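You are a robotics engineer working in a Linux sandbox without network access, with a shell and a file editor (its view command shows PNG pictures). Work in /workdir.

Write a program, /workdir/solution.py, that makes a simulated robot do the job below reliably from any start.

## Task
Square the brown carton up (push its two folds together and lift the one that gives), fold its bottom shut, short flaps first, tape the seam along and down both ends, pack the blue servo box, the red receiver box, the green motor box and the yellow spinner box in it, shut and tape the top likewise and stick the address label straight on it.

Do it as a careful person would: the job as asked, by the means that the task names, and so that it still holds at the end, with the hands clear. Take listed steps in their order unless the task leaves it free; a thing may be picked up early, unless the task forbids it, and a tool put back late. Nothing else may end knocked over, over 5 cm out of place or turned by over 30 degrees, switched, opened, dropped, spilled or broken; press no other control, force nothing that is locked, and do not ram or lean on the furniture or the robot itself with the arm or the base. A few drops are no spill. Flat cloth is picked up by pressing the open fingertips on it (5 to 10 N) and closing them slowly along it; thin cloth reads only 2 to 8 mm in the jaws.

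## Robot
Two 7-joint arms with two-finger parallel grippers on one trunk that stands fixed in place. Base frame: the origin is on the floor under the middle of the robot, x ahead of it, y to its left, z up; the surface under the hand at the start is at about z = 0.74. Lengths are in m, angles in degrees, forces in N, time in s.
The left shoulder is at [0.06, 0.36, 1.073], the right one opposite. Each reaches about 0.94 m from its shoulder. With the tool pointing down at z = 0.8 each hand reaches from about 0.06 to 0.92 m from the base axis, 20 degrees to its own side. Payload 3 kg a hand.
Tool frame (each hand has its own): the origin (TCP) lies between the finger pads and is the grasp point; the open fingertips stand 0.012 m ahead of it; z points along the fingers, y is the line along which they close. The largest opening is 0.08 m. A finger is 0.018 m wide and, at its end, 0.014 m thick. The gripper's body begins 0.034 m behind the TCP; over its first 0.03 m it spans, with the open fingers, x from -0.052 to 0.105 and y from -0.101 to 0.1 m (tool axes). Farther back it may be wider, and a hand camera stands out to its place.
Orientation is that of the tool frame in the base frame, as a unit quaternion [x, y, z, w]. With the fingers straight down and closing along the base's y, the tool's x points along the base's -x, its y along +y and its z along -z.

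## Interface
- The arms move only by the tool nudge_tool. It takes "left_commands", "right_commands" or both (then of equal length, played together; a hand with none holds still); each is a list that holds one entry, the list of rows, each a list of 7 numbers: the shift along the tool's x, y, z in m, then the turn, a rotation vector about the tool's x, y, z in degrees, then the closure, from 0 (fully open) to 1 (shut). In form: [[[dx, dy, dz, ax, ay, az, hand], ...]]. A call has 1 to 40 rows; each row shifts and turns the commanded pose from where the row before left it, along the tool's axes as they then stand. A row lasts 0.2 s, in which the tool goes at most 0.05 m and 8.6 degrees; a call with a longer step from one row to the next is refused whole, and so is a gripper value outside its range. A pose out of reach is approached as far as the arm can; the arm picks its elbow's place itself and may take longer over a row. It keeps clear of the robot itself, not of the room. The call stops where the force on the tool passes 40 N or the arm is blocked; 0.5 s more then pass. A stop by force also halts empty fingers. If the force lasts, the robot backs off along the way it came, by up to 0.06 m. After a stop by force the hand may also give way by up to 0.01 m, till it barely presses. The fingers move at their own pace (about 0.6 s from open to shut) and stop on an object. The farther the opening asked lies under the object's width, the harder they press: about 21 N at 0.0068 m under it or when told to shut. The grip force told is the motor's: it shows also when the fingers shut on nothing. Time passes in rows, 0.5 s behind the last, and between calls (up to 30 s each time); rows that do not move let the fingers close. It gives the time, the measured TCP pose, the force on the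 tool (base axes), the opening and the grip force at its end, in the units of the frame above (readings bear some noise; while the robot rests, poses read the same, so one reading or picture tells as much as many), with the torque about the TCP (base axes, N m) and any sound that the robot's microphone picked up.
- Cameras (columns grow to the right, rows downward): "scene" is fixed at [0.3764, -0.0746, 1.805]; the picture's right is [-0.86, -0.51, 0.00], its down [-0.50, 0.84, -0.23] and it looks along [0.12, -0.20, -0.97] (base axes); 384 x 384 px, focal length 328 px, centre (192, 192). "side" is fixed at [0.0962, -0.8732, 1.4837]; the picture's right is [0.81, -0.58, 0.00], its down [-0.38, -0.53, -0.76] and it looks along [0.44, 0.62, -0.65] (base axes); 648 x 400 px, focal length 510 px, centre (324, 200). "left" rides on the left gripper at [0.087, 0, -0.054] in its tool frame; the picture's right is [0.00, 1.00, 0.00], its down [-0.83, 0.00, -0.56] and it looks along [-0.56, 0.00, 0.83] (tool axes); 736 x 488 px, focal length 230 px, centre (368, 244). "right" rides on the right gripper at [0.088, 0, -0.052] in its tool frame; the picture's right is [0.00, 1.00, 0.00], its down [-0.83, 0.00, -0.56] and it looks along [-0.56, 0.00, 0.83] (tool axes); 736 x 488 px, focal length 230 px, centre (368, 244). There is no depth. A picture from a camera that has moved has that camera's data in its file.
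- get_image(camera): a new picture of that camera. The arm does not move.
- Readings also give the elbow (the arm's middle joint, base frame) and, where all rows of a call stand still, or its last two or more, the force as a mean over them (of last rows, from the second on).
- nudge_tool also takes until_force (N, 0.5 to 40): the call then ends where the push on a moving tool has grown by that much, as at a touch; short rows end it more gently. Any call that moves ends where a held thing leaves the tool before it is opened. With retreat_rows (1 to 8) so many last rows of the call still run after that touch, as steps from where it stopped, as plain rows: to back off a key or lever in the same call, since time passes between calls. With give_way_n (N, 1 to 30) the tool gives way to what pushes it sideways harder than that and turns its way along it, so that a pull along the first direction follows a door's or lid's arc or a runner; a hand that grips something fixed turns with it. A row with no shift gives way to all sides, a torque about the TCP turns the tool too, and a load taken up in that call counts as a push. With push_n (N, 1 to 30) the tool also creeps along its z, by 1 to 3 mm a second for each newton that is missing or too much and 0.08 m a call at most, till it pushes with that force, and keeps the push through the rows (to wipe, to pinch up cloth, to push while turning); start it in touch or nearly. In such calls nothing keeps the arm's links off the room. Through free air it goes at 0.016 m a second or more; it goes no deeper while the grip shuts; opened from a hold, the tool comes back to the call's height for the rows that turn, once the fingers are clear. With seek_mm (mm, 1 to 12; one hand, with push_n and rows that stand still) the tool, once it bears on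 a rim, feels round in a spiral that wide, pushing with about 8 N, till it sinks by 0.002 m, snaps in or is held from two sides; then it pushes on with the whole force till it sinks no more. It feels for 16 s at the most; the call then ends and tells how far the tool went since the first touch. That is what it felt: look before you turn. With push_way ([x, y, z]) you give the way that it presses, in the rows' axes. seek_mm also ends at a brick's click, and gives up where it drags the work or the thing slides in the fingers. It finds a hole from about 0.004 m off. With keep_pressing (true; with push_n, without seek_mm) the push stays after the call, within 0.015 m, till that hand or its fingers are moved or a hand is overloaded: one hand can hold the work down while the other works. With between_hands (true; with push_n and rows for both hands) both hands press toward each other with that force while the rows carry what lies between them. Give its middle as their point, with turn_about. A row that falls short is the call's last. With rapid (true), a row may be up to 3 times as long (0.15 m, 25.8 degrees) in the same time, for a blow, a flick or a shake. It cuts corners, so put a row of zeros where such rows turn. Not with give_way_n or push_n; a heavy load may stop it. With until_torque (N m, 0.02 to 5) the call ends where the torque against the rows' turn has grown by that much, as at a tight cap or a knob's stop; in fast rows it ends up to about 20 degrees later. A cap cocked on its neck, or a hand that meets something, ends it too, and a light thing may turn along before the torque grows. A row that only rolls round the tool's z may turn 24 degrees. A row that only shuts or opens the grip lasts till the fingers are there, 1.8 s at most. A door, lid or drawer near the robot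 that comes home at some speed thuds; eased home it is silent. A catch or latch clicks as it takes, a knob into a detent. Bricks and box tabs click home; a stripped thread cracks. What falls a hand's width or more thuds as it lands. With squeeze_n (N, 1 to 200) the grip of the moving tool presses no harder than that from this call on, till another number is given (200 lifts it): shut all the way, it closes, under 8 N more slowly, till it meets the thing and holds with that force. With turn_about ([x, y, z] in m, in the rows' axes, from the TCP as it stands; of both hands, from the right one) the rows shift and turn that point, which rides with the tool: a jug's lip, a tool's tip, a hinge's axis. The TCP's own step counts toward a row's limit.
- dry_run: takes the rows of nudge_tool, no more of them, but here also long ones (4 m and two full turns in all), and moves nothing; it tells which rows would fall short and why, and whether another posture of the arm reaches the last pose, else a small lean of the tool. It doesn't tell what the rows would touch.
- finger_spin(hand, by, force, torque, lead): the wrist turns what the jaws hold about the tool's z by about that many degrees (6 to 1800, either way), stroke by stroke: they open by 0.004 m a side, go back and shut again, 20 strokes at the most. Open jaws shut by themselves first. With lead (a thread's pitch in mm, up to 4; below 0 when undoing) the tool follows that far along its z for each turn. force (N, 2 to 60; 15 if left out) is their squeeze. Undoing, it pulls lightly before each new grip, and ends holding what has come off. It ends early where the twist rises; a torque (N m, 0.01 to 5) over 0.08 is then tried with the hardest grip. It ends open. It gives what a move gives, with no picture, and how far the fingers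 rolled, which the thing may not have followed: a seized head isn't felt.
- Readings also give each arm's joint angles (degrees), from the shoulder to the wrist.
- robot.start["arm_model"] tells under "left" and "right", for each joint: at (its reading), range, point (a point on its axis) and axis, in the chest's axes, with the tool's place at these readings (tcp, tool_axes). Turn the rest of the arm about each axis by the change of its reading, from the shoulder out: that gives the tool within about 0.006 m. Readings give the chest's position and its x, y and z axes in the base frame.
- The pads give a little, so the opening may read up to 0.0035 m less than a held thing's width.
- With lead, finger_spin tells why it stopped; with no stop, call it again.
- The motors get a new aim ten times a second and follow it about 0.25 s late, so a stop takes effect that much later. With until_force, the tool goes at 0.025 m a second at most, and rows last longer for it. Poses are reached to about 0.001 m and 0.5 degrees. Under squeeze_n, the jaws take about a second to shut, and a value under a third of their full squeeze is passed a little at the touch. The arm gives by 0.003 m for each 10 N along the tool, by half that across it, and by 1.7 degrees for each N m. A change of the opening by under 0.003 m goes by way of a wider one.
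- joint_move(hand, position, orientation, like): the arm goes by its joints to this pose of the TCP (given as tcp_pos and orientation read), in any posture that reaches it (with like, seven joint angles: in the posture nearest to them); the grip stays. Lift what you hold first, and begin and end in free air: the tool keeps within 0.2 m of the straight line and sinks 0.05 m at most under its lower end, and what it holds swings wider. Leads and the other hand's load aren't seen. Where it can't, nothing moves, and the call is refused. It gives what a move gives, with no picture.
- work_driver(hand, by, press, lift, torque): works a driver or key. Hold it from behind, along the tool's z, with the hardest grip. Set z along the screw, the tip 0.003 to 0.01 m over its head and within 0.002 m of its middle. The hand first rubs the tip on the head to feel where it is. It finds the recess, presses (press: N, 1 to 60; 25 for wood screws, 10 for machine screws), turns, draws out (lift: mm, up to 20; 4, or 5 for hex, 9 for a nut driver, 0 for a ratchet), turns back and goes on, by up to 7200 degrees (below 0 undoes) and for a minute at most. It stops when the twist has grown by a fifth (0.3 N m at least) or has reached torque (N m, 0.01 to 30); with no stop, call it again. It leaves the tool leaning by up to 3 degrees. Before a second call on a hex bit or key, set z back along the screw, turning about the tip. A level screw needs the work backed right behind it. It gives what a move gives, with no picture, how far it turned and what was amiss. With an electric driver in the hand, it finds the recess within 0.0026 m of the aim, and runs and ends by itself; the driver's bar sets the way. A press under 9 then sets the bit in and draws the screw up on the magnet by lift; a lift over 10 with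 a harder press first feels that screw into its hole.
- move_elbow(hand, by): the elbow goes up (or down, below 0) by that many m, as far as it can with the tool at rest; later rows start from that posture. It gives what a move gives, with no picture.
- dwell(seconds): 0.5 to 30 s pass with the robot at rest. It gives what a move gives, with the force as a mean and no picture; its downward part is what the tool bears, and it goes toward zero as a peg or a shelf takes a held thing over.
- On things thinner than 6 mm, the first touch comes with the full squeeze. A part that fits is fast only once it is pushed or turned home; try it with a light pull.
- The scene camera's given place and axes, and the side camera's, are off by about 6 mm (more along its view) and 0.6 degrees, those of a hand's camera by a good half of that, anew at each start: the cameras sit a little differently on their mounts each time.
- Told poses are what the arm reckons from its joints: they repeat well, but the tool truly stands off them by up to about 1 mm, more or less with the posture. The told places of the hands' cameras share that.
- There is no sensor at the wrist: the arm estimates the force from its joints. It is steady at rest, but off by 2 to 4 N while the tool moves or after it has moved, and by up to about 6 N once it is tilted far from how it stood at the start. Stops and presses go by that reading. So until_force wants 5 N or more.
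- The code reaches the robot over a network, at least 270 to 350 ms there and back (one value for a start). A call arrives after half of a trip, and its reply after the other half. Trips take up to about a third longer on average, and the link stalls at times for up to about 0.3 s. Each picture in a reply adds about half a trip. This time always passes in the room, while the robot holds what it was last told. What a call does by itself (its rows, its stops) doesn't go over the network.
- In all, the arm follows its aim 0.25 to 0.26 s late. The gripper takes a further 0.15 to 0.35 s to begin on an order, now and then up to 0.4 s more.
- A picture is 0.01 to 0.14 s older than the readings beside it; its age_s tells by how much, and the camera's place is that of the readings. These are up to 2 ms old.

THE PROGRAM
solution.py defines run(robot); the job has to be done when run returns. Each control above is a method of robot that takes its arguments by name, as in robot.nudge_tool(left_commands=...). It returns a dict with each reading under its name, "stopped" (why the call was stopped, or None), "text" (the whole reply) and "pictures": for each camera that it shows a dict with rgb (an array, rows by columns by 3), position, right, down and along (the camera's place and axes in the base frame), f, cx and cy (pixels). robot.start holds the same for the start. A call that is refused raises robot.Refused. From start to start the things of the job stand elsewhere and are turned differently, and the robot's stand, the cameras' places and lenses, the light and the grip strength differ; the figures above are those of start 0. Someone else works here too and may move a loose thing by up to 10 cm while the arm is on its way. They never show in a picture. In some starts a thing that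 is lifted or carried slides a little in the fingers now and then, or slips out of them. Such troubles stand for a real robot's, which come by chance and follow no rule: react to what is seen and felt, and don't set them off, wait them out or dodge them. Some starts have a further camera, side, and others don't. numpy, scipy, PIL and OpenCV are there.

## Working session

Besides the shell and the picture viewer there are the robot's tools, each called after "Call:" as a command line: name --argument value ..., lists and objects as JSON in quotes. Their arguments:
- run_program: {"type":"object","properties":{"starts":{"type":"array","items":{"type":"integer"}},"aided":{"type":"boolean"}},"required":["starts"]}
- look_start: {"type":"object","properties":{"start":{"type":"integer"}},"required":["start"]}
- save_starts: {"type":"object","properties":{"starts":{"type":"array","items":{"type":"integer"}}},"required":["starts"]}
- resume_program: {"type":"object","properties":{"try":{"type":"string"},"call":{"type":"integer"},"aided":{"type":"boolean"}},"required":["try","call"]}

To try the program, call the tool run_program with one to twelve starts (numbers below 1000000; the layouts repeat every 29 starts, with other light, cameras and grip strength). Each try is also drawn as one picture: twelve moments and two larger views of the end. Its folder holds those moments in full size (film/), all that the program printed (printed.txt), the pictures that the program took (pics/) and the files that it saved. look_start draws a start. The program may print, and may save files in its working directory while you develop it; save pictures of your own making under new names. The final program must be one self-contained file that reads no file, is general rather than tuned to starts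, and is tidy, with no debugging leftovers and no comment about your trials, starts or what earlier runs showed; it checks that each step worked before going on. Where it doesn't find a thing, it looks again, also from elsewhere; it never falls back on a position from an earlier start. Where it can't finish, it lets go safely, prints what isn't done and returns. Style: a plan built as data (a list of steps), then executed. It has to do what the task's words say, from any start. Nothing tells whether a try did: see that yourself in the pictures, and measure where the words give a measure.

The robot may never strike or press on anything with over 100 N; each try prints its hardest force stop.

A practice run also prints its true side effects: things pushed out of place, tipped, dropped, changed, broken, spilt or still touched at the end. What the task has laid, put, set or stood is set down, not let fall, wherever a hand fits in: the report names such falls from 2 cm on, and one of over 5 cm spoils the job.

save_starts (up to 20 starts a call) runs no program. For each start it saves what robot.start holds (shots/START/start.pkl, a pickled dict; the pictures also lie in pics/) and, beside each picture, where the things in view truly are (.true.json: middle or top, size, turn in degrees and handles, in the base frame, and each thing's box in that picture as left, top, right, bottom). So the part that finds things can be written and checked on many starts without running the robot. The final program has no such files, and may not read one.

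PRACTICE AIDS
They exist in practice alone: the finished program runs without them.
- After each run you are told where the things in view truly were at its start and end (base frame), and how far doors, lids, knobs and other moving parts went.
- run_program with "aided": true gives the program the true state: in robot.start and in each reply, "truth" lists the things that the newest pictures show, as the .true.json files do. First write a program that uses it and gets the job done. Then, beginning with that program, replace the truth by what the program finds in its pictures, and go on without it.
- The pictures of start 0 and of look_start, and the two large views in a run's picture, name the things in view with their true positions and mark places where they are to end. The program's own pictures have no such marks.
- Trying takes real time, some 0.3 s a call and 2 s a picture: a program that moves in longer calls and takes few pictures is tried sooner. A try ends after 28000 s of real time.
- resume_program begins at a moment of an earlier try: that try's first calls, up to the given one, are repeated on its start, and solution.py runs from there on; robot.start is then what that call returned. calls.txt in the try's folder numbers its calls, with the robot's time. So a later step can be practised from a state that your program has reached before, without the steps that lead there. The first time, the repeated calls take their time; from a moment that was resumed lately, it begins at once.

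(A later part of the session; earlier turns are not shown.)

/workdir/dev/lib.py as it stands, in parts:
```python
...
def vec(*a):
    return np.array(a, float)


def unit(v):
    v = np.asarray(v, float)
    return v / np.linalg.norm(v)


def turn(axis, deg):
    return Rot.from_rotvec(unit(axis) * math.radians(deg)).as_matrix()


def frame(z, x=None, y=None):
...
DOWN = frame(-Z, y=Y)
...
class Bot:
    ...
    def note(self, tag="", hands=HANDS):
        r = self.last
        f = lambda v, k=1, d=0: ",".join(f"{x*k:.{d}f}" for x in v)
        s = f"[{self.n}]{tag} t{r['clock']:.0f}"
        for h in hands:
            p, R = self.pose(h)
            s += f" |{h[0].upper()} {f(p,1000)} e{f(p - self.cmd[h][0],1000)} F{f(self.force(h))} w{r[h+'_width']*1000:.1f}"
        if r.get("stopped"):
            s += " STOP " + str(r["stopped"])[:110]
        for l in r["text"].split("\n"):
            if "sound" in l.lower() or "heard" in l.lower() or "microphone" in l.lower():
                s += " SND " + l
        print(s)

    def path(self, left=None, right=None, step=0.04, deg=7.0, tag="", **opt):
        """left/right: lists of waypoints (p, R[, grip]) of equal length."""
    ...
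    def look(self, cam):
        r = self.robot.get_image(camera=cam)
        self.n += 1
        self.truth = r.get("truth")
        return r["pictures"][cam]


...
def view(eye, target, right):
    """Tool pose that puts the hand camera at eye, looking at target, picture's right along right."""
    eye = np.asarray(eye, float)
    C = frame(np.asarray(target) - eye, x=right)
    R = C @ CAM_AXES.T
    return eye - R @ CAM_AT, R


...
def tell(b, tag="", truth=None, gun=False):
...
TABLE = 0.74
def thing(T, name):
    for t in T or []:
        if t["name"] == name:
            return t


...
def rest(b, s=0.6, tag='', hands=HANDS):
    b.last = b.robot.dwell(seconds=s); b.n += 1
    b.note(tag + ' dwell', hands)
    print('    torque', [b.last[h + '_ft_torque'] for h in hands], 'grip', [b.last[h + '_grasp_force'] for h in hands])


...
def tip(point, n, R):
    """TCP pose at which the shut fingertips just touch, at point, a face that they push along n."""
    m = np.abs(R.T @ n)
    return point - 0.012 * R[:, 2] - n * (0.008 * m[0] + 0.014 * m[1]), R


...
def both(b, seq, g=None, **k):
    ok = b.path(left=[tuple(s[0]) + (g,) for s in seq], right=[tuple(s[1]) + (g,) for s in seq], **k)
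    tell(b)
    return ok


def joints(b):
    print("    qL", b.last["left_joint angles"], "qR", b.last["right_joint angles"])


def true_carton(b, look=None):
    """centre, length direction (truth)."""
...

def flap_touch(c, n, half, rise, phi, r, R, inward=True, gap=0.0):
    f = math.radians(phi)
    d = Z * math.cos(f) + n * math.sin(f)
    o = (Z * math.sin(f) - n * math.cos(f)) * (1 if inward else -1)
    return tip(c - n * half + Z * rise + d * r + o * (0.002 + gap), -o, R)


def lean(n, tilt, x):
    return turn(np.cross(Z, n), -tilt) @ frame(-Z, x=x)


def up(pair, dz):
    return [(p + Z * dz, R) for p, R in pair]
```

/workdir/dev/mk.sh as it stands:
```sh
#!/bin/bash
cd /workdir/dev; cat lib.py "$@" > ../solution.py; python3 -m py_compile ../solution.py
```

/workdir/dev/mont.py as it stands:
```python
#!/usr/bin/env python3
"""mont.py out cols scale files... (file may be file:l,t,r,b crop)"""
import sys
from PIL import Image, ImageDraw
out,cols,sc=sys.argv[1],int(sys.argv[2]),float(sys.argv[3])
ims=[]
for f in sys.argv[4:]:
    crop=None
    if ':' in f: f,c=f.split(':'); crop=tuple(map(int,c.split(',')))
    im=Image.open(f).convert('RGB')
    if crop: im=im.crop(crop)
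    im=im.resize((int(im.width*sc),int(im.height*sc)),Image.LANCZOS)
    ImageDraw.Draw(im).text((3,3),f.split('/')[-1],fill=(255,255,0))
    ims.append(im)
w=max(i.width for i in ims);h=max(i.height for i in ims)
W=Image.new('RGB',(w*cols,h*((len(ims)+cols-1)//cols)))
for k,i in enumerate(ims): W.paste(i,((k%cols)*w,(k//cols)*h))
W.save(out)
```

View /tmp/m.png

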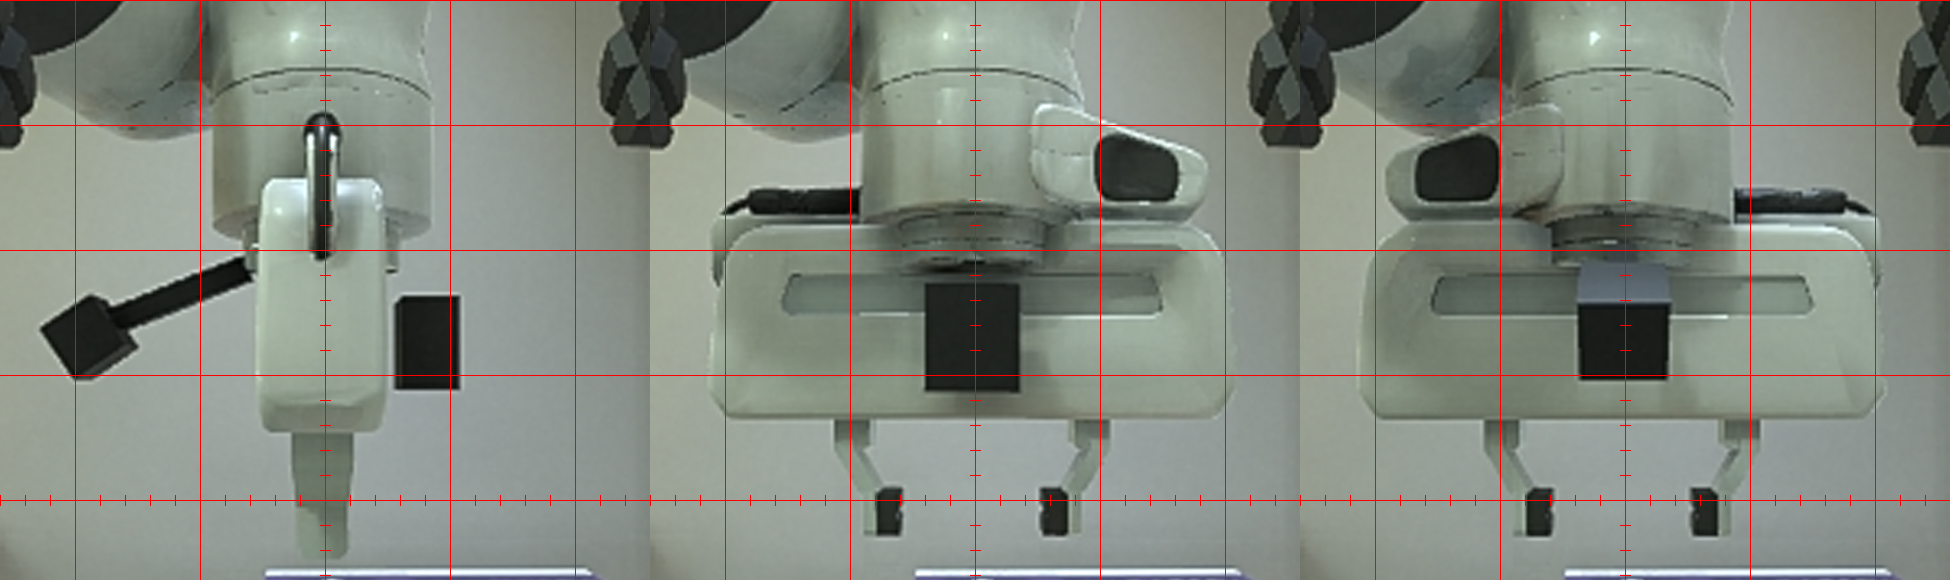

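```bash
cd /workdir; cat >> dev/lib.py <<'E'


SHOULDER = {"left": vec(0.06, 0.36, 1.073), "right": vec(0.06, -0.36, 1.073)}


def split(h, p, R):
    """Swing (rotation vector) and twist (degrees, on the side that the wrist can take) of an orientation."""
    axis = np.cross(-Z, R[:, 2])
    s = np.linalg.norm(axis)
    swing = axis / s * math.atan2(s, -R[2, 2]) if s > 1e-9 else np.zeros(3)
    T = Rot.from_rotvec(-swing).as_matrix() @ R @ DOWN.T
    d = p - 0.21 * R[:, 2] - SHOULDER[h]
    mid = math.degrees(math.atan2(d[1], d[0])) + 45
    return swing, mid + (math.degrees(math.atan2(T[1, 0], T[0, 0])) - mid + 180) % 360 - 180


def blend(h, a, b, n=8):
    (sa, ta), (sb, tb) = split(h, *a), split(h, *b)
    return [(a[0] + (b[0] - a[0]) * k, Rot.from_rotvec(sa + (sb - sa) * k).as_matrix() @ turn(Z, ta + (tb - ta) * k) @ DOWN)
            for k in np.linspace(0, 1, n + 1)[1:]]


def travel(b, g=None, high=1.0, **to):
    ways = {}
    for h, (p, R) in to.items():
        p0, R0 = b.cmd[h]
        a = (vec(p0[0], p0[1], max(p0[2], high)), R0)
        e = (vec(p[0], p[1], max(p[2], high)), R)
        ways[h] = [w + (g,) for w in [a] + blend(h, a, e) + [(p, R)]]
    return b.path(**ways, deg=8.4, step=0.048)
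E
sed -i 's/        print(s)$/        print(s[:230])/' dev/lib.py
cat > dev/e16.py <<'E'

def run(robot):
    b = Bot(robot)
    c=vec(0.558,-0.304,0.792); a=turn(Z,3)@Y; t=np.cross(a,Z)
    def splay(phi,r,tilt=25,gap=0.0):
        return [flap_touch(c,n,0.0765,0.0505,phi,r,lean(n,tilt,-n),False,gap) for n in (-a,a)]
    l,r=up(splay(0,0.06,gap=0.006),0.08)
    b.path(left=[(vec(0.5,-0.05,1.08),DOWN)],right=[(vec(0.55,-0.5,1.08),DOWN)])
    if not travel(b,1,left=l,right=r): return
    if not both(b,[splay(0,0.062,gap=0.006)],step=0.02): return
    if not both(b,[splay(p,0.06-0.015*max(0,-p-60)/65,25-15*max(0,-p-60)/65) for p in range(0,-126,-5)]): return
    rest(b,2)
    both(b,[splay(p,0.045,10) for p in range(-115,-54,10)]+[up(splay(-55,0.045,15),0.12)])
    travel(b,left=(vec(0.35,0.35,1.1),DOWN))
    def pack(name,yaw,h,w,side,floor,err):
        p=thing(robot.start['truth'],name) or dict(centre={'b':(0.733,-0.023),'r':(0.469,-0.076),'g':(0.393,-0.022),'y':(0.595,-0.012)}[name[0]])
        p=p['centre']
        R=turn(Z,yaw)@DOWN; R=R@turn(Y,25); assert R[2,0]>0
        P=vec(p[0],p[1],TABLE+h-0.002)
        g=1-min(0.08,w+0.025)/0.08
        if not travel(b,g,right=(P+Z*0.06,R)): return
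        if not b.path(right=[(P,R,g),(P,R,1),(P,R,1),(P+Z*0.04,R,1)],step=0.02): return
        c,t=true_carton(b,'side'); a=np.cross(Z,t)
        R=frame(-Z,x=side*a)@turn(Y,25); P=c+a*side*0.03+t*err
        at=lambda z:(vec(P[0],P[1],z),R)
        travel(b,right=at(0.93)); joints(b)
        b.path(right=[at(0.89)],step=0.02)
        b.path(right=[at(floor+h-0.002)],step=0.005,until_force=10); tell(b)
        if name[0]=='r': b.look('side'); b.look('right')
        g=1-(w+0.008)/0.08
        b.path(right=[(None,None,g),(None,None,g),at(0.93)],step=0.015); tell(b)
        print([(x['name'][:4],x['centre'],x['yaw'],x['tilt']) for x in b.last['truth'] if x['name'].endswith(' box')])
    pack('blue servo box',24-90,0.028,0.045,1,0.7445,0.0)
    pack('red receiver box',19,0.024,0.065,-1,0.747,0.006)
    pack('green motor box',-1,0.04,0.055,1,0.7725,-0.008)
    pack('yellow spinner box',-9,0.036,0.055,-1,0.771,0.011)
    travel(b,right=view(c+Z*0.3,c,Y))
    b.look('side'); b.look('right')
E
dev/mk.sh e16.py
```

```text
(no output)
```

Call:
resume_program --try "028_start10" --call 115 --aided true

```text
start 10: the program ran to its end; ended at 503 s after 35 calls; force stops 1, the hardest at 40 N; side effects: red receiver box was let fall 3 cm into its place; picture: runs/033_start10/film.png
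truly, at the start (base frame, m): brown carton middle [0.538, -0.269, 0.742], turned -90.0 degrees; blue servo box middle [0.733, -0.023, 0.754], turned -156.0 degrees; brown carton inside top [0.494, -0.269, 0.818], turned -90.0 degrees; red receiver box middle [0.469, -0.076, 0.752], turned -161.0 degrees; green motor box middle [0.393, -0.022, 0.76], turned -1.0 degrees; yellow spinner box middle [0.595, -0.012, 0.758], turned 171.0 degrees; address label middle [0.743, -0.144, 0.815], turned -90.0 degrees; brown carton back bottom flap middle [0.449, -0.419, 0.751], turned to 0.0 degrees (shut 90.0, open 0.0); brown carton back wall middle [0.538, -0.419, 0.751], turned to 178.0 degrees (shut 90.0, open 0.0); brown carton back top flap middle [0.627, -0.419, 0.751], turned to 0.0 degrees (shut 90.0, open 0.0); grey sock middle [0.705, 0.126, 0.771], its own corners (two of the hem, then the upper outer ends) [[0.659, 0.146, 0.743], [0.695, 0.106, 0.754], [0.713, 0.134, 0.741], [0.73, 0.181, 0.742]], the middle of its top edge [0.713, 0.139, 0.83], 22% lying open; red tape gun middle [0.582, -0.66, 0.769], turned 10.0 degrees; grey sock middle [0.561, 0.13, 0.769], its own corners (two of the hem, then the upper outer ends) [[0.535, 0.095, 0.745], [0.59, 0.147, 0.749], [0.548, 0.166, 0.75], [0.593, 0.171, 0.75]], the middle of its top edge [0.559, 0.091, 0.775], 21% lying open; brown carton front bottom flap middle [0.449, -0.269, 0.742], turned to 0.0 degrees (shut 90.0, open 0.0); brown carton left bottom flap middle [0.453, -0.239, 0.748], turned to 0.0 degrees (shut 90.0, open 0.0); brown carton left wall middle [0.538, -0.239, 0.748], turned to 2.0 degrees (shut 90.0, open 0.0)
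truly, at the end (base frame, m): brown carton middle [0.551, -0.277, 0.792], turned 7.0 degrees; blue servo box middle [0.733, -0.023, 0.754], turned -156.0 degrees; brown carton inside top [0.561, -0.353, 0.748], turned 7.0 degrees; red receiver box middle [0.571, -0.383, 0.758], turned -83.0 degrees; green motor box middle [0.558, -0.325, 0.765], turned -84.0 degrees; yellow spinner box middle [0.572, -0.382, 0.788], turned -82.0 degrees; address label middle [0.743, -0.144, 0.815], turned -90.0 degrees; brown carton right top flap middle [0.671, -0.339, 0.877], turned to -1.5 degrees (shut 90.0, open 0.0); brown carton front top flap middle [0.547, -0.241, 0.856], turned to -70.3 degrees (shut 90.0, open 0.0); brown carton left top flap middle [0.457, -0.366, 0.877], turned to -1.4 degrees (shut 90.0, open 0.0); brown carton back top flap middle [0.581, -0.463, 0.858], turned to -67.3 degrees (shut 90.0, open 0.0); brown carton right wall middle [0.67, -0.339, 0.792], turned to 87.4 degrees (shut 90.0, open 0.0); brown carton back wall middle [0.577, -0.428, 0.792], turned to 92.6 degrees (shut 90.0, open 0.0); brown carton left wall middle [0.458, -0.366, 0.792], turned to 87.4 degrees (shut 90.0, open 0.0); brown carton right bottom flap middle [0.632, -0.345, 0.746], turned to 89.9 degrees (shut 90.0, open 0.0); brown carton front bottom flap middle [0.556, -0.315, 0.742], turned to 90.3 degrees (shut 90.0, open 0.0)
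truly, parts that move: brown carton back bottom flap turns from 90 (shut) to 0 (open) degrees: 0 at the start, 0 to 90.1 on the way, 90 at the end; brown carton back wall turns from 90 (shut) to 0 (open) degrees: 178 at the start, 92.6 to 178 on the way, 92.6 at the end; brown carton back top flap turns from 90 (shut) to 0 (open) degrees: 0 at the start, -120.1 to 0.9 on the way, -67.3 at the end; brown carton front bottom flap turns from 90 (shut) to 0 (open) degrees: 0 at the start, 0 to 90.3 on the way, 90.3 at the end; brown carton left bottom flap turns from 90 (shut) to 0 (open) degrees: 0 at the start, 0 to 90.7 on the way, 90 at the end; brown carton left wall turns from 90 (shut) to 0 (open) degrees: 2 at the start, 2 to 87.4 on the way, 87.4 at the end; brown carton front top flap turns from 90 (shut) to 0 (open) degrees: 1 at the start, -124.9 to 1 on the way, -70.3 at the end; brown carton right top flap turns from 90 (shut) to 0 (open) degrees: -0 at the start, -1.5 to -0 on the way, -1.5 at the end
e on the tool passed its limit at 40 N (the readings are from after the
[10] t431 |R 469,-77,822 e0,-1,0 F-1,1,2 w80.0
[11] t434 |R 469,-77,802 e0,-1,-0 F1,2,-1 w62.9
[13] t440 |R 574,-384,929 e2,-0,-1 F1,1,1 w62.9
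    qL [-13.4, -51.3, 13.0, 156.9, 10.5, 73.6, -8.2] qR [9.8, 7.4, -7.0, 133.1, -35.3, 44.4, -65.5]
[14] t441 |R 573,-384,889 e2,-0,-1 F-0,2,0 w62.9
[15] t447 |R 574,-383,797 e3,1,28 F-0,0,-1 w62.9 STOP stopped in row 24 (right hand): the arm was blocked (forearm on something outside); the commanded pose is now 
   T : C[0.556, -0.277, 0.792] y6 t90 Bb=90 Bt=-67 Bw=93 Fb=90 Lb=90 Lw=87 Rb=90 Rt=-0 Rw=87 
[18] t452 |R 571,-384,930 e-0,-0,0 F0,0,-0 w73.0
   T : C[0.556, -0.277, 0.792] y6 t90 Bb=90 Bt=-67 Bw=93 Ft=-70 Lt=-1 Lw=87 Rb=90 Rt=-0 Rw=87 
[('blue', [0.733, -0.023, 0.754], -156.0, 0), ('red ', [0.574, -0.383, 0.758], -85.0, 4), ('gree', [0.393, -0.022, 0.76], -1.0, 0), ('yell', [0.595, -0.012, 0.758], 171.0, 0)]
[19] t457 |R 393,-21,838 e0,1,0 F0,2,2 w80.0
[20] t460 |R 393,-22,819 e-0,0,1 F-0,1,-1 w54.5
[22] t466 |R 553,-325,930 e-0,-1,0 F2,0,0 w54.5
    qL [-13.4, -51.3, 12.9, 156.9, 10.5, 73.6, -8.2] qR [6.4, 5.9, -8.8, 134.2, 35.0, 49.4, 56.3]
[23] t467 |R 553,-325,889 e0,-0,-1 F2,2,0 w54.5
[24] t472 |R 553,-325,810 e0,-0,-0 F1,-0,1 w54.5
   T : C[0.548, -0.277, 0.792] y7 t90 Bb=90 Bw=93 Fb=90 Ft=-70 Lb=90 Lt=-2 Lw=87 Rb=90 Rw=87 
[25] t474 |R 553,-325,929 e0,-0,-1 F0,2,-0 w62.5
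   T : C[0.548, -0.277, 0.792] y7 t90 Bt=-67 Bw=93 Fb=90 Ft=-70 Lb=90 Lt=-2 Lw=87 Rt=-0 Rw=87 
[('blue', [0.733, -0.023, 0.754], -156.0, 0), ('red ', [0.568, -0.383, 0.758], -84.0, 4), ('gree', [0.554, -0.325, 0.765], -84.0, 4), ('yell', [0.595, -0.012, 0.758], 171.0, 0)]
[26] t480 |R 596,-12,834 e1,1,0 F-0,2,0 w79.6
[27] t483 |R 595,-12,814 e-0,0,-0 F1,2,-1 w53.2
[29] t489 |R 572,-381,929 e-0,1,-1 F-1,1,1 w53.2
    qL [-13.3, -51.3, 12.9, 156.9, 10.5, 73.6, -8.2] qR [4.1, 6.8, -0.9, 133.9, -37.2, 44.0, -65.3]
[30] t490 |R 572,-381,889 e-0,1,-1 F-1,2,1 w53.2
[31] t494 |R 572,-381,805 e0,1,-0 F-1,1,2 w53.2
   T : C[0.551, -0.277, 0.792] y7 t90 Bb=90 Bt=-67 Bw=93 Fb=90 Lb=90 Lw=87 Rb=90 Rt=-2 Rw=87 
[32] t498 |R 572,-382,930 e-0,0,0 F-0,1,-0 w63.3
   T : C[0.551, -0.277, 0.792] y7 t90 Bb=90 Bt=-67 Bw=93 Ft=-70 Lt=-1 Lw=87 Rb=90 Rt=-2 Rw=87 
[('blue', [0.733, -0.023, 0.754], -156.0, 0), ('red ', [0.571, -0.383, 0.758], -83.0, 4), ('gree', [0.558, -0.325, 0.765], -84.0, 4), ('yell', [0.572, -0.382, 0.788], -82.0, 4)]
[33] t502 |R 600,-303,998 e-0,1,-1 F-0,2,1 w63.3
```

```bash
cd /workdir; head -16 runs/033_start10/printed.txt | cut -c1-200; python dev/mont.py /tmp/m.png 3 0.8 $(ls runs/033_start10/pics/*.png | tail -7 | grep -v XXX| sed -n '1,3p;5,7p')
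```

```text
[1] t393 |L 500,-50,1079 e0,0,-1 F1,1,-1 w0.0 |R 550,-500,1080 e-0,-0,0 F1,0,-0 w0.0
[2] t398 |L 554,-238,994 e-0,-1,0 F-3,-2,-1 w0.0 |R 562,-370,994 e1,-0,1 F1,1,2 w0.0
[3] t399 |L 554,-238,916 e-0,-0,0 F-2,-2,2 w0.0 |R 562,-370,918 e0,0,2 F-0,1,5 w0.0
   T : C[0.55, -0.228, 0.792] y3 t90 Bb=90 Bt=-1 Bw=93 Fb=90 Ft=-2 Lt=-0 Lw=87 Rt=-0 Rw=87 
[4] t406 |L 553,-183,834 e2,3,1 F-2,7,3 w0.0 |R 565,-425,835 e1,-3,2 F1,-5,4 w0.0
   T : C[0.551, -0.226, 0.792] y3 t90 Bb=90 Bt=-120 Bw=93 Fb=90 Ft=-125 Lb=91 Rb=90 Rt=-0 Rw=87 
[5] dwell t408 |L 553,-183,834 e2,2,1 F-0,5,4 w0.0 |R 565,-425,835 e1,-2,2 F1,-6,3 w0.0
    torque [[0.16, 0.01, 0.12], [-0.16, 0.13, 0.05]] grip [24.7, 18.1]
[6] t412 |L 552,-193,1006 e-0,-1,-1 F-2,-1,-1 w0.0 |R 563,-416,1006 e-1,-1,-0 F2,1,-2 w0.0
   T : C[0.55, -0.226, 0.792] y3 t90 Bb=90 Bt=-68 Bw=93 Fb=90 Ft=-71 Lt=-0 Lw=87 Rt=-0 Rw=87 
[7] t416 |L 351,350,1099 e1,-0,-1 F-0,1,0 w0.0
[8] t423 |R 734,-22,828 e1,1,2 F0,2,0 w70.1
[9] t425 |R 733,-22,795 e-0,1,-11 F1,3,4 w70.1 STOP stopped in row 3 (right hand): the force on the tool passed its limit at 40 N (the readings are from after the
[10] t431 |R 469,-77,822 e0,-1,0 F-1,1,2 w80.0
[11] t434 |R 469,-77,802 e0,-1,-0 F1,2,-1 w62.9
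[13] t440 |R 574,-384,929 e2,-0,-1 F1,1,1 w62.9
```

View /tmp/m.png

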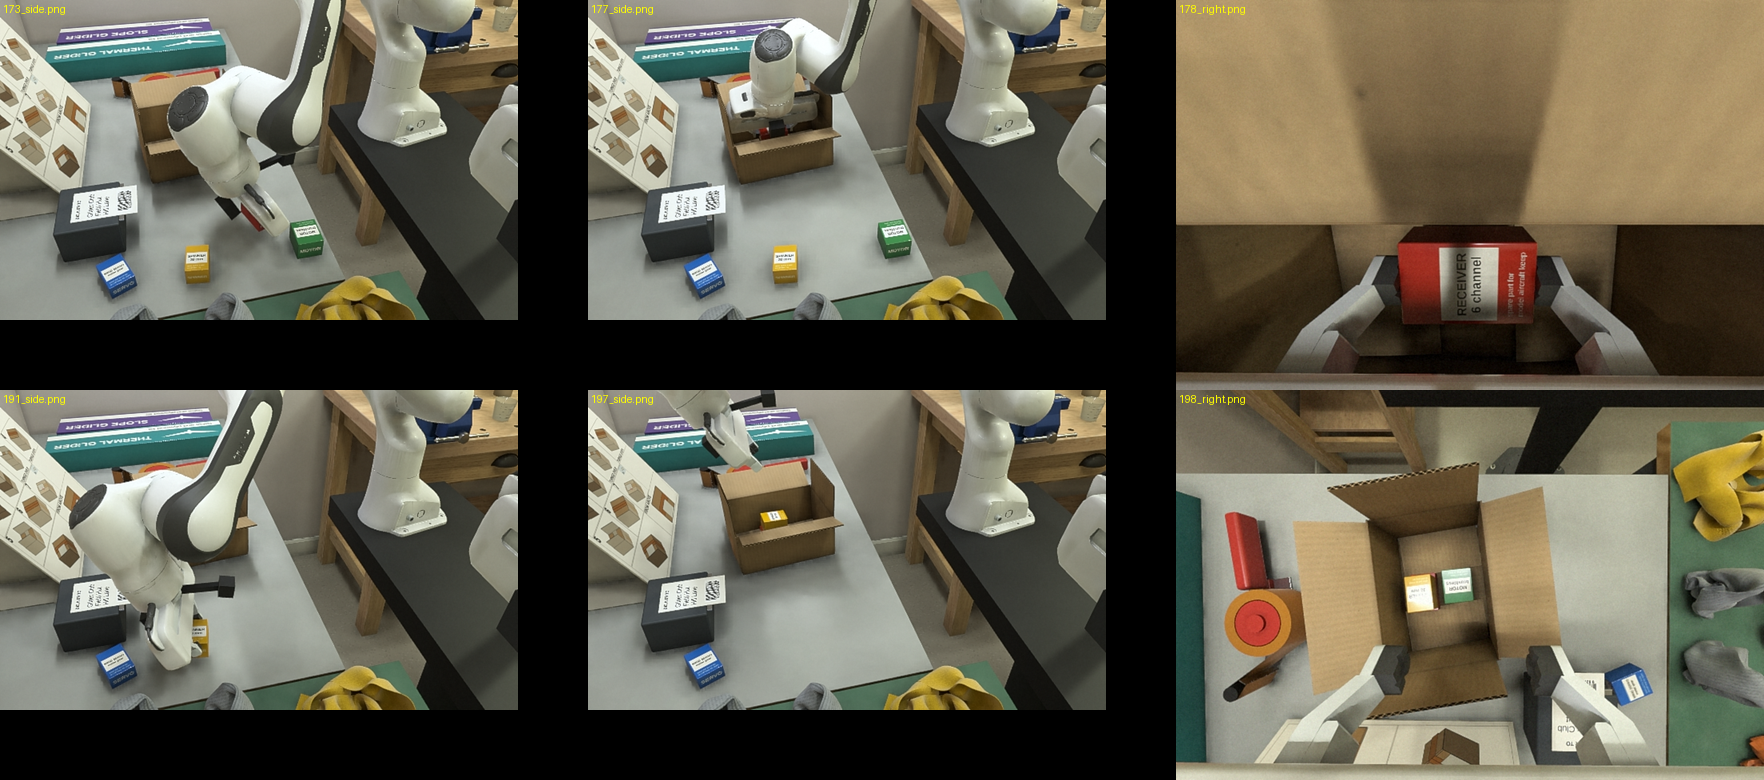

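```bash
cd /workdir; cat > dev/e17.py <<'E'

def run(robot):
    b = Bot(robot)
    c=vec(0.558,-0.304,0.792); a=turn(Z,3)@Y; t=np.cross(a,Z)
    def splay(phi,r,tilt=25,gap=0.0):
        return [flap_touch(c,n,0.0765,0.0505,phi,r,lean(n,tilt,-n),False,gap) for n in (-a,a)]
    l,r=up(splay(0,0.06,gap=0.006),0.08)
    b.path(left=[(vec(0.5,-0.05,1.08),DOWN)],right=[(vec(0.55,-0.5,1.08),DOWN)])
    if not travel(b,1,left=l,right=r): return
    if not both(b,[splay(0,0.062,gap=0.006)],step=0.02): return
    if not both(b,[splay(p,0.06-0.015*max(0,-p-60)/65,25-15*max(0,-p-60)/65) for p in range(0,-126,-5)]): return
    rest(b,2)
    both(b,[splay(p,0.045,10) for p in range(-115,-54,10)]+[up(splay(-55,0.045,15),0.08)])
    # pin
    Rp=lean(-a,35,a)
    pin=lambda dz:(c+a*0.0765+Z*(0.0525+dz)-0.004*Rp[:,2]+(Z*0.0+a*0.0)+Rp[:,0]*-0.009,Rp,0.0)
    def pin(dz):
        return tip(c+a*0.076+Z*(0.0525+dz),-Z,Rp)+(0.0,)
    b.path(left=[pin(0.03),pin(0.008)],step=0.02); b.path(left=[pin(-0.006)],step=0.004); tell(b)
    b.look('side')
    for n,top in ((t,-75),(-t,-25)):
        R=turn(t,8)@frame(-Z,x=-a)
        S=lambda phi,gap=0:flap_touch(c,n,0.1065,0.047,phi,0.06,R,False,gap)
        p,_=S(0,0.008)
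        travel(b,1,right=(p+Z*0.03,R),high=0.95)
        b.path(right=[S(0,0.008)]+[S(p) for p in range(0,top-1,-5)]); tell(b); joints(b)
        b.path(right=[S(p) for p in range(top+10,-19,10)]+[(S(-15)[0]+Z*0.06,R)]); tell(b)
    b.path(left=[pin(0.04)]); tell(b)
    travel(b,left=(vec(0.35,0.35,1.1),DOWN))
    def pack(name,yaw,h,w,side,floor,err,sg=22):
        p={'b':(0.733,-0.023),'r':(0.469,-0.076),'g':(0.393,-0.022),'y':(0.595,-0.012)}[name[0]]
        R=turn(Z,yaw)@DOWN; R=R@turn(Y,sg); assert R[2,0]>0
        P=vec(p[0],p[1],TABLE+h+0.001)
        g=1-min(0.08,w+0.025)/0.08
        if not travel(b,g,right=(P+Z*0.06,R)): return
        if not b.path(right=[(P,R,g),(P,R,1),(P,R,1),(P+Z*0.04,R,1)],step=0.02): return
        c,t=true_carton(b,'side'); a=np.cross(Z,t)
        R=frame(-Z,x=side*a)@turn(Y,22); P=c+a*side*0.032+t*err
        at=lambda z:(vec(P[0],P[1],z),R)
        travel(b,right=at(0.93))
        b.path(right=[at(0.89)],step=0.02)
        b.path(right=[at(floor+h+0.003)],step=0.005,until_force=10)
        g=1-(w+0.008)/0.08
        b.path(right=[(None,None,g),(None,None,g),at(0.93)],step=0.015); tell(b)
        print([(x['name'][:4],x['centre'],x['yaw'],x['tilt']) for x in b.last['truth'] if x['name'].startswith(name)])
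    pack('blue servo box',114,0.028,0.045,1,0.746,0.0)
    pack('red receiver box',19,0.024,0.065,-1,0.747,0.004,10)
    pack('green motor box',-1,0.04,0.055,1,0.774,-0.004)
    pack('yellow spinner box',-9,0.036,0.055,-1,0.771,0.0)
    travel(b,right=view(c+Z*0.3,c,Y))
    b.look('side'); b.look('right')
E
dev/mk.sh e17.py
```

```text
(no output)
```

Call:
resume_program --try "028_start10" --call 115 --aided true

```text
start 10: the program ran to its end; ended at 540 s after 48 calls; force stops 0; side effects: none; picture: runs/034_start10/film.png
truly, at the start (base frame, m): brown carton middle [0.538, -0.269, 0.742], turned -90.0 degrees; blue servo box middle [0.733, -0.023, 0.754], turned -156.0 degrees; brown carton inside top [0.494, -0.269, 0.818], turned -90.0 degrees; red receiver box middle [0.469, -0.076, 0.752], turned -161.0 degrees; green motor box middle [0.393, -0.022, 0.76], turned -1.0 degrees; yellow spinner box middle [0.595, -0.012, 0.758], turned 171.0 degrees; address label middle [0.743, -0.144, 0.815], turned -90.0 degrees; brown carton back bottom flap middle [0.449, -0.419, 0.751], turned to 0.0 degrees (shut 90.0, open 0.0); brown carton back wall middle [0.538, -0.419, 0.751], turned to 178.0 degrees (shut 90.0, open 0.0); brown carton back top flap middle [0.627, -0.419, 0.751], turned to 0.0 degrees (shut 90.0, open 0.0); grey sock middle [0.705, 0.126, 0.771], its own corners (two of the hem, then the upper outer ends) [[0.659, 0.146, 0.743], [0.695, 0.106, 0.754], [0.713, 0.134, 0.741], [0.73, 0.181, 0.742]], the middle of its top edge [0.713, 0.139, 0.83], 22% lying open; red tape gun middle [0.582, -0.66, 0.769], turned 10.0 degrees; grey sock middle [0.561, 0.13, 0.769], its own corners (two of the hem, then the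 upper outer ends) [[0.535, 0.095, 0.745], [0.59, 0.147, 0.749], [0.548, 0.166, 0.75], [0.593, 0.171, 0.75]], the middle of its top edge [0.559, 0.091, 0.775], 21% lying open; brown carton front bottom flap middle [0.449, -0.269, 0.742], turned to 0.0 degrees (shut 90.0, open 0.0); brown carton left bottom flap middle [0.453, -0.239, 0.748], turned to 0.0 degrees (shut 90.0, open 0.0); brown carton left wall middle [0.538, -0.239, 0.748], turned to 2.0 degrees (shut 90.0, open 0.0)
truly, at the end (base frame, m): brown carton middle [0.56, -0.261, 0.792], turned 9.0 degrees; blue servo box middle [0.566, -0.292, 0.758], turned 9.0 degrees; brown carton inside top [0.571, -0.337, 0.748], turned 9.0 degrees; red receiver box middle [0.583, -0.373, 0.758], turned -81.0 degrees; green motor box middle [0.563, -0.307, 0.792], turned -81.0 degrees; yellow spinner box middle [0.575, -0.368, 0.787], turned -81.0 degrees; address label middle [0.743, -0.144, 0.815], turned -90.0 degrees; brown carton right top flap middle [0.685, -0.319, 0.877], turned to -6.7 degrees (shut 90.0, open 0.0); brown carton front top flap middle [0.555, -0.225, 0.856], turned to -70.7 degrees (shut 90.0, open 0.0); brown carton back top flap middle [0.594, -0.447, 0.858], turned to -67.1 degrees (shut 90.0, open 0.0); brown carton left top flap middle [0.447, -0.357, 0.87], turned to -36.6 degrees (shut 90.0, open 0.0); brown carton right wall middle [0.68, -0.321, 0.793], turned to 87.4 degrees (shut 90.0, open 0.0); brown carton back wall middle [0.589, -0.412, 0.793], turned to 92.6 degrees (shut 90.0, open 0.0); brown carton left wall middle [0.469, -0.352, 0.793], turned to 87.4 degrees (shut 90.0, open 0.0); brown carton right bottom flap middle [0.643, -0.328, 0.746], turned to 89.9 degrees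 (shut 90.0, open 0.0); brown carton front bottom flap middle [0.566, -0.299, 0.742], turned to 90.2 degrees (shut 90.0, open 0.0)
truly, parts that move: brown carton back bottom flap turns from 90 (shut) to 0 (open) degrees: 0 at the start, 0 to 90.1 on the way, 89.8 at the end; brown carton back wall turns from 90 (shut) to 0 (open) degrees: 178 at the start, 92.6 to 178 on the way, 92.6 at the end; brown carton back top flap turns from 90 (shut) to 0 (open) degrees: 0 at the start, -120.1 to 0.9 on the way, -67.1 at the end; brown carton front bottom flap turns from 90 (shut) to 0 (open) degrees: 0 at the start, 0 to 90.3 on the way, 90.2 at the end; brown carton left bottom flap turns from 90 (shut) to 0 (open) degrees: 0 at the start, 0 to 90.7 on the way, 90.4 at the end; brown carton left wall turns from 90 (shut) to 0 (open) degrees: 2 at the start, 2 to 87.4 on the way, 87.4 at the end; brown carton front top flap turns from 90 (shut) to 0 (open) degrees: 1 at the start, -124.9 to 1 on the way, -70.7 at the end; brown carton right top flap turns from 90 (shut) to 0 (open) degrees: -0 at the start, -23.1 to -0 on the way, -6.7 at the end
-0 Rw=87 
[13] t428 |R 641,-301,943 e1,0,2 F-1,0,2 w0.0
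[14] t430 |R 674,-298,912 e-2,2,0 F-4,2,-1 w0.0
   T : C[0.551, -0.224, 0.792] y3 t87 Bt=-68 Fb=90 Ft=-71 Lb=91 Lt=-37 Lw=87 Rb=90 Rt=-23 Rw=87 
    qL [14.7, 54.3, 38.6, 94.1, -9.9, 15.4, -44.8] qR [2.5, 23.2, 1.8, 111.8, 10.4, 45.5, -96.3]
[15] t432 |R 665,-300,973 e-0,1,0 F0,1,-1 w0.0
   T : C[0.551, -0.224, 0.792] y3 t87 Bb=90 Fb=90 Ft=-71 Lb=91 Lt=-37 Lw=87 Rb=90 Rt=-7 Rw=87 
[16] t433 |L 554,-222,899 e-0,-1,-0 F-3,-1,-1 w80.0
   T : C[0.55, -0.221, 0.792] y3 t90 Bw=93 Fb=90 Ft=-71 Lb=91 Lt=-37 Lw=87 Rb=90 Rt=-7 Rw=87 
[17] t438 |L 352,351,1098 e2,1,-2 F-2,-1,0 w80.0
[18] t441 |R 734,-22,831 e1,1,2 F-0,1,0 w69.5
[19] t444 |R 734,-22,811 e1,1,2 F0,0,0 w43.1
[21] t453 |R 553,-266,931 e1,0,1 F1,1,1 w43.1
[22] t455 |R 553,-265,892 e1,0,2 F1,1,1 w43.1
[23] t460 |R 553,-264,778 e1,2,0 F1,1,3 w43.1
[24] t464 |R 552,-264,930 e0,2,0 F2,2,-1 w53.2
   T : C[0.55, -0.221, 0.792] y3 t90 Bt=-68 Bw=93 Fb=90 Ft=-71 Lb=91 Lt=-37 Lw=87 Rt=-7 Rw=87 
[('blue', [0.554, -0.264, 0.758], 3.0, 0)]
[25] t469 |R 470,-74,827 e1,2,2 F1,2,2 w80.0
[26] t472 |R 470,-74,806 e1,2,1 F-0,0,-1 w62.9
[28] t478 |R 582,-366,931 e1,1,1 F0,1,0 w62.9
[29] t480 |R 582,-366,891 e1,1,1 F-0,0,0 w62.9
[30] t486 |R 583,-366,777 e2,2,3 F-0,1,1 w62.9 STOP stopped in row 24 (right hand): the force on the tool changed by as much as was asked; the commanded pose now 
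[31] t489 |R 581,-368,929 e-0,-0,-1 F-1,1,0 w72.8
   T : C[0.56, -0.261, 0.792] y9 t90 Bb=90 Bt=-67 Bw=93 Ft=-71 Lt=-37 Lw=87 Rb=90 Rt=-7 Rw=87 
[('red ', [0.583, -0.373, 0.758], -81.0, 4)]
[32] t495 |R 391,-22,840 e-2,0,-1 F-0,2,1 w79.8
[33] t498 |R 392,-23,820 e-1,-1,-1 F1,1,-2 w54.5
[35] t504 |R 562,-306,929 e-1,0,-1 F0,1,0 w54.5
[36] t505 |R 562,-305,890 e-1,1,-1 F1,2,-1 w54.5
[37] t509 |R 562,-306,817 e-1,0,-0 F0,0,1 w54.5
[38] t512 |R 561,-305,930 e-2,1,-1 F1,2,0 w62.5
   T : C[0.56, -0.261, 0.792] y9 t90 Bt=-67 Bw=93 Fb=90 Ft=-71 Lb=90 Lt=-37 Lw=87 Rt=-7 Rw=87 
[('gree', [0.563, -0.307, 0.792], -81.0, 0)]
[39] t517 |R 594,-12,836 e-1,-0,-1 F2,2,-1 w79.6
[40] t520 |R 593,-13,815 e-2,-1,-2 F0,2,-1 w53.0
[42] t526 |R 577,-369,930 e-0,-0,-0 F-1,1,1 w53.0
[43] t527 |R 576,-368,890 e-1,0,0 F-1,0,0 w53.0
[44] t532 |R 575,-368,810 e-2,0,0 F-0,1,0 w53.0
[45] t535 |R 577,-368,930 e-0,0,-0 F-1,-1,0 w63.1
   T : C[0.56, -0.261, 0.792] y9 t90 Bb=90 Bt=-67 Bw=93 Ft=-71 Lb=90 Lt=-37 Lw=87 Rt=-7 Rw=87 
[('yell', [0.575, -0.368, 0.787], -81.0, 4)]
[46] t539 |R 599,-303,998 e-1,1,-0 F-0,1,1 w63.1
```

```bash
cd /workdir; sed -n 8,24p runs/034_start10/printed.txt | cut -c1-200; python dev/mont.py /tmp/m.png 3 0.7 $(ls runs/034_start10/pics/*.png | tail -7 | sed -n '1,3p;5,7p'); tail -2 runs/034_start10/calls.txt
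```

```text
    torque [[0.16, 0.01, 0.12], [-0.16, 0.13, 0.05]] grip [24.7, 18.1]
[6] t411 |L 552,-193,967 e-0,-1,0 F-3,-1,-0 w0.0 |R 564,-416,968 e-0,-0,1 F1,1,-1 w0.0
   T : C[0.55, -0.226, 0.792] y3 t90 Bb=90 Bt=-68 Bw=93 Fb=90 Ft=-71 Lt=-0 Lw=87 Rt=-0 Rw=87 
[7] t414 |L 554,-222,867 e0,-1,-0 F-5,-1,-1 w80.0
[8] t415 |L 555,-223,860 e1,-2,8 F-6,-1,13 w80.0
   T : C[0.55, -0.226, 0.792] y3 t90 Bt=-68 Fb=90 Ft=-71 Lb=91 Lt=-0 Lw=87 Rb=90 Rt=-0 Rw=87 
[10] t419 |R 476,-310,942 e-0,0,1 F1,0,1 w0.0
[11] t423 |R 396,-314,875 e1,0,2 F4,-1,3 w0.0
   T : C[0.548, -0.225, 0.792] y2 t87 Bb=90 Fb=90 Ft=-71 Lb=91 Lt=-75 Lw=87 Rb=90 Rt=-0 Rw=87 
    qL [14.5, 54.4, 39.0, 94.3, -10.0, 15.8, -45.4] qR [5.9, -11.1, 1.8, 167.0, 20.2, 24.4, -103.9]
[12] t425 |R 451,-311,974 e-0,-0,1 F0,1,1 w0.0
   T : C[0.548, -0.225, 0.792] y2 t87 Bb=90 Fb=90 Ft=-71 Lb=91 Lt=-37 Lw=87 Rb=90 Rt=-0 Rw=87 
[13] t428 |R 641,-301,943 e1,0,2 F-1,0,2 w0.0
[14] t430 |R 674,-298,912 e-2,2,0 F-4,2,-1 w0.0
   T : C[0.551, -0.224, 0.792] y3 t87 Bt=-68 Fb=90 Ft=-71 Lb=91 Lt=-37 Lw=87 Rb=90 Rt=-23 Rw=87 
    qL [14.7, 54.3, 38.6, 94.1, -9.9, 15.4, -44.8] qR [2.5, 23.2, 1.8, 111.8, 10.4, 45.5, -96.3]
[15] t432 |R 665,-300,973 e-0,1,0 F0,1,-1 w0.0
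162 539.7 s get_image
163 540.2 s get_image
```

View /tmp/m.png

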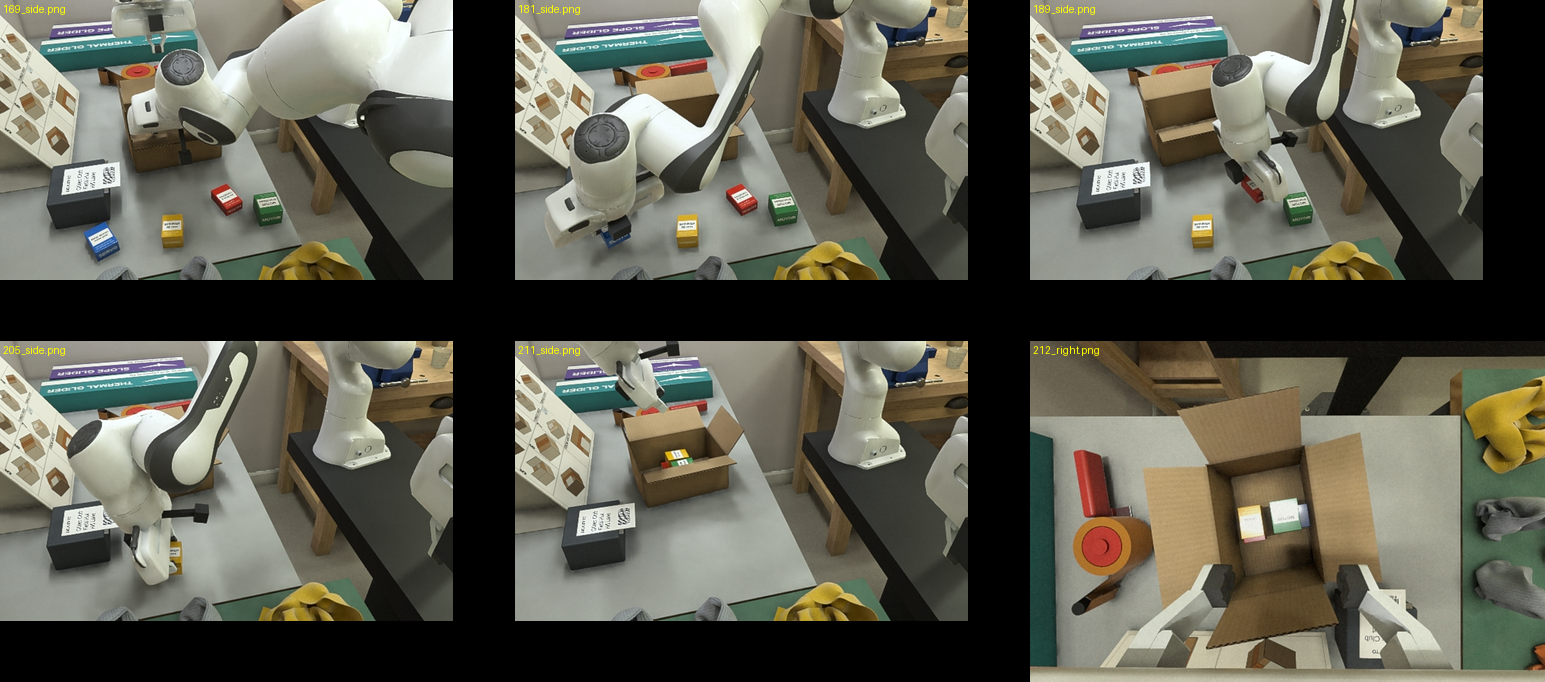

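```bash
cd /workdir; python - <<'E'
s=open('dev/lib.py').read()
old=s[s.index("def flap_touch"):s.index("def lean")]
new='''def flap_touch(c, n, half, rise, phi, r, R, inward=True, gap=0.0):
    f = math.radians(phi)
    d = Z * math.cos(f) + n * math.sin(f)
    o = (Z * math.sin(f) - n * math.cos(f)) * (1 if inward else -1)
    hinge = c - n * half + Z * rise + o * (0.002 + gap)
    p, _ = tip(hinge + d * r, -o, R)
    edge = R.T @ (hinge + d * 0.075 - p)
    if edge[2] < 0.012:
        w = unit((R.T @ -o) * (1, 1, 0))
        p = p - R @ w * max(0.0, 0.008 * abs(w[0]) + 0.014 * abs(w[1]) - edge @ w)
    return p, R


'''
open('dev/lib.py','w').write(s.replace(old,new))
E
cat > dev/e18.py <<'E'

def run(robot):
    b = Bot(robot)
    c,t=true_carton(b,'side'); a=np.cross(Z,t); print(c,t)
    Rp=lean(-a,35,a)
    def pin(dz):
        return tip(c+a*0.074+Z*(0.0525+dz),-Z,Rp)+(0.0,)
    R=turn(t,8)@frame(-Z,x=-a)
    b.path(right=[(b.cmd['right'][0]+vec(0,-0.12,0),None)])
    travel(b,0,left=pin(0.04)[:2])
    b.path(left=[pin(0.008)],step=0.02); b.path(left=[pin(-0.008)],step=0.004); tell(b)
    for n,p0 in ((-t,-15),(t,-42)):
        S=lambda phi,gap=0:flap_touch(c,n,0.1065,0.047,phi,0.062-0.022*min(1,max(phi,0)/90),R,True,gap)
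        p,_=S(p0,0.004)
        travel(b,1,right=(p+Z*0.04,R),high=0.95)
        b.path(right=[S(p0,0.004)]); joints(b)
        b.path(right=[S(p) for p in range(p0+5,91,5)]); tell(b)
        b.path(right=[S(p) for p in range(95,156,5)]); tell(b); rest(b,4)
        b.path(right=[S(p) for p in range(150,84,-5)]+[(S(85)[0]+Z*0.06,R)]); tell(b)
    b.path(left=[pin(0.04)]); tell(b)
    c,t=true_carton(b,'side'); a=np.cross(Z,t); print(c,t)
    def press(phi,gap=0):
        return [flap_touch(c,n,0.0765,0.0505,phi,0.06-0.015*min(1,max(phi,0)/60),lean(n,min(50,max(30,-phi-10)),-n),True,gap) for n in (-a,a)]
    l,r=[(p-n*0.015,R) for (p,R),n in zip(press(-78),(-a,a))]
    travel(b,1,high=0.93,left=l,right=r); tell(b)
    b.look('side')
    if not both(b,[press(p) for p in range(-78,0,6)]): return
    if not both(b,[press(p) for p in range(0,61,5)]): return
    if not both(b,[press(p) for p in range(65,96,5)]): return
    rest(b,6); b.look('side')
    both(b,[press(p) for p in range(90,39,-5)]+[up(press(30),0.06)])
    b.look('side'); tell(b,'',b.truth)
E
dev/mk.sh e18.py
```

```text
(no output)
```

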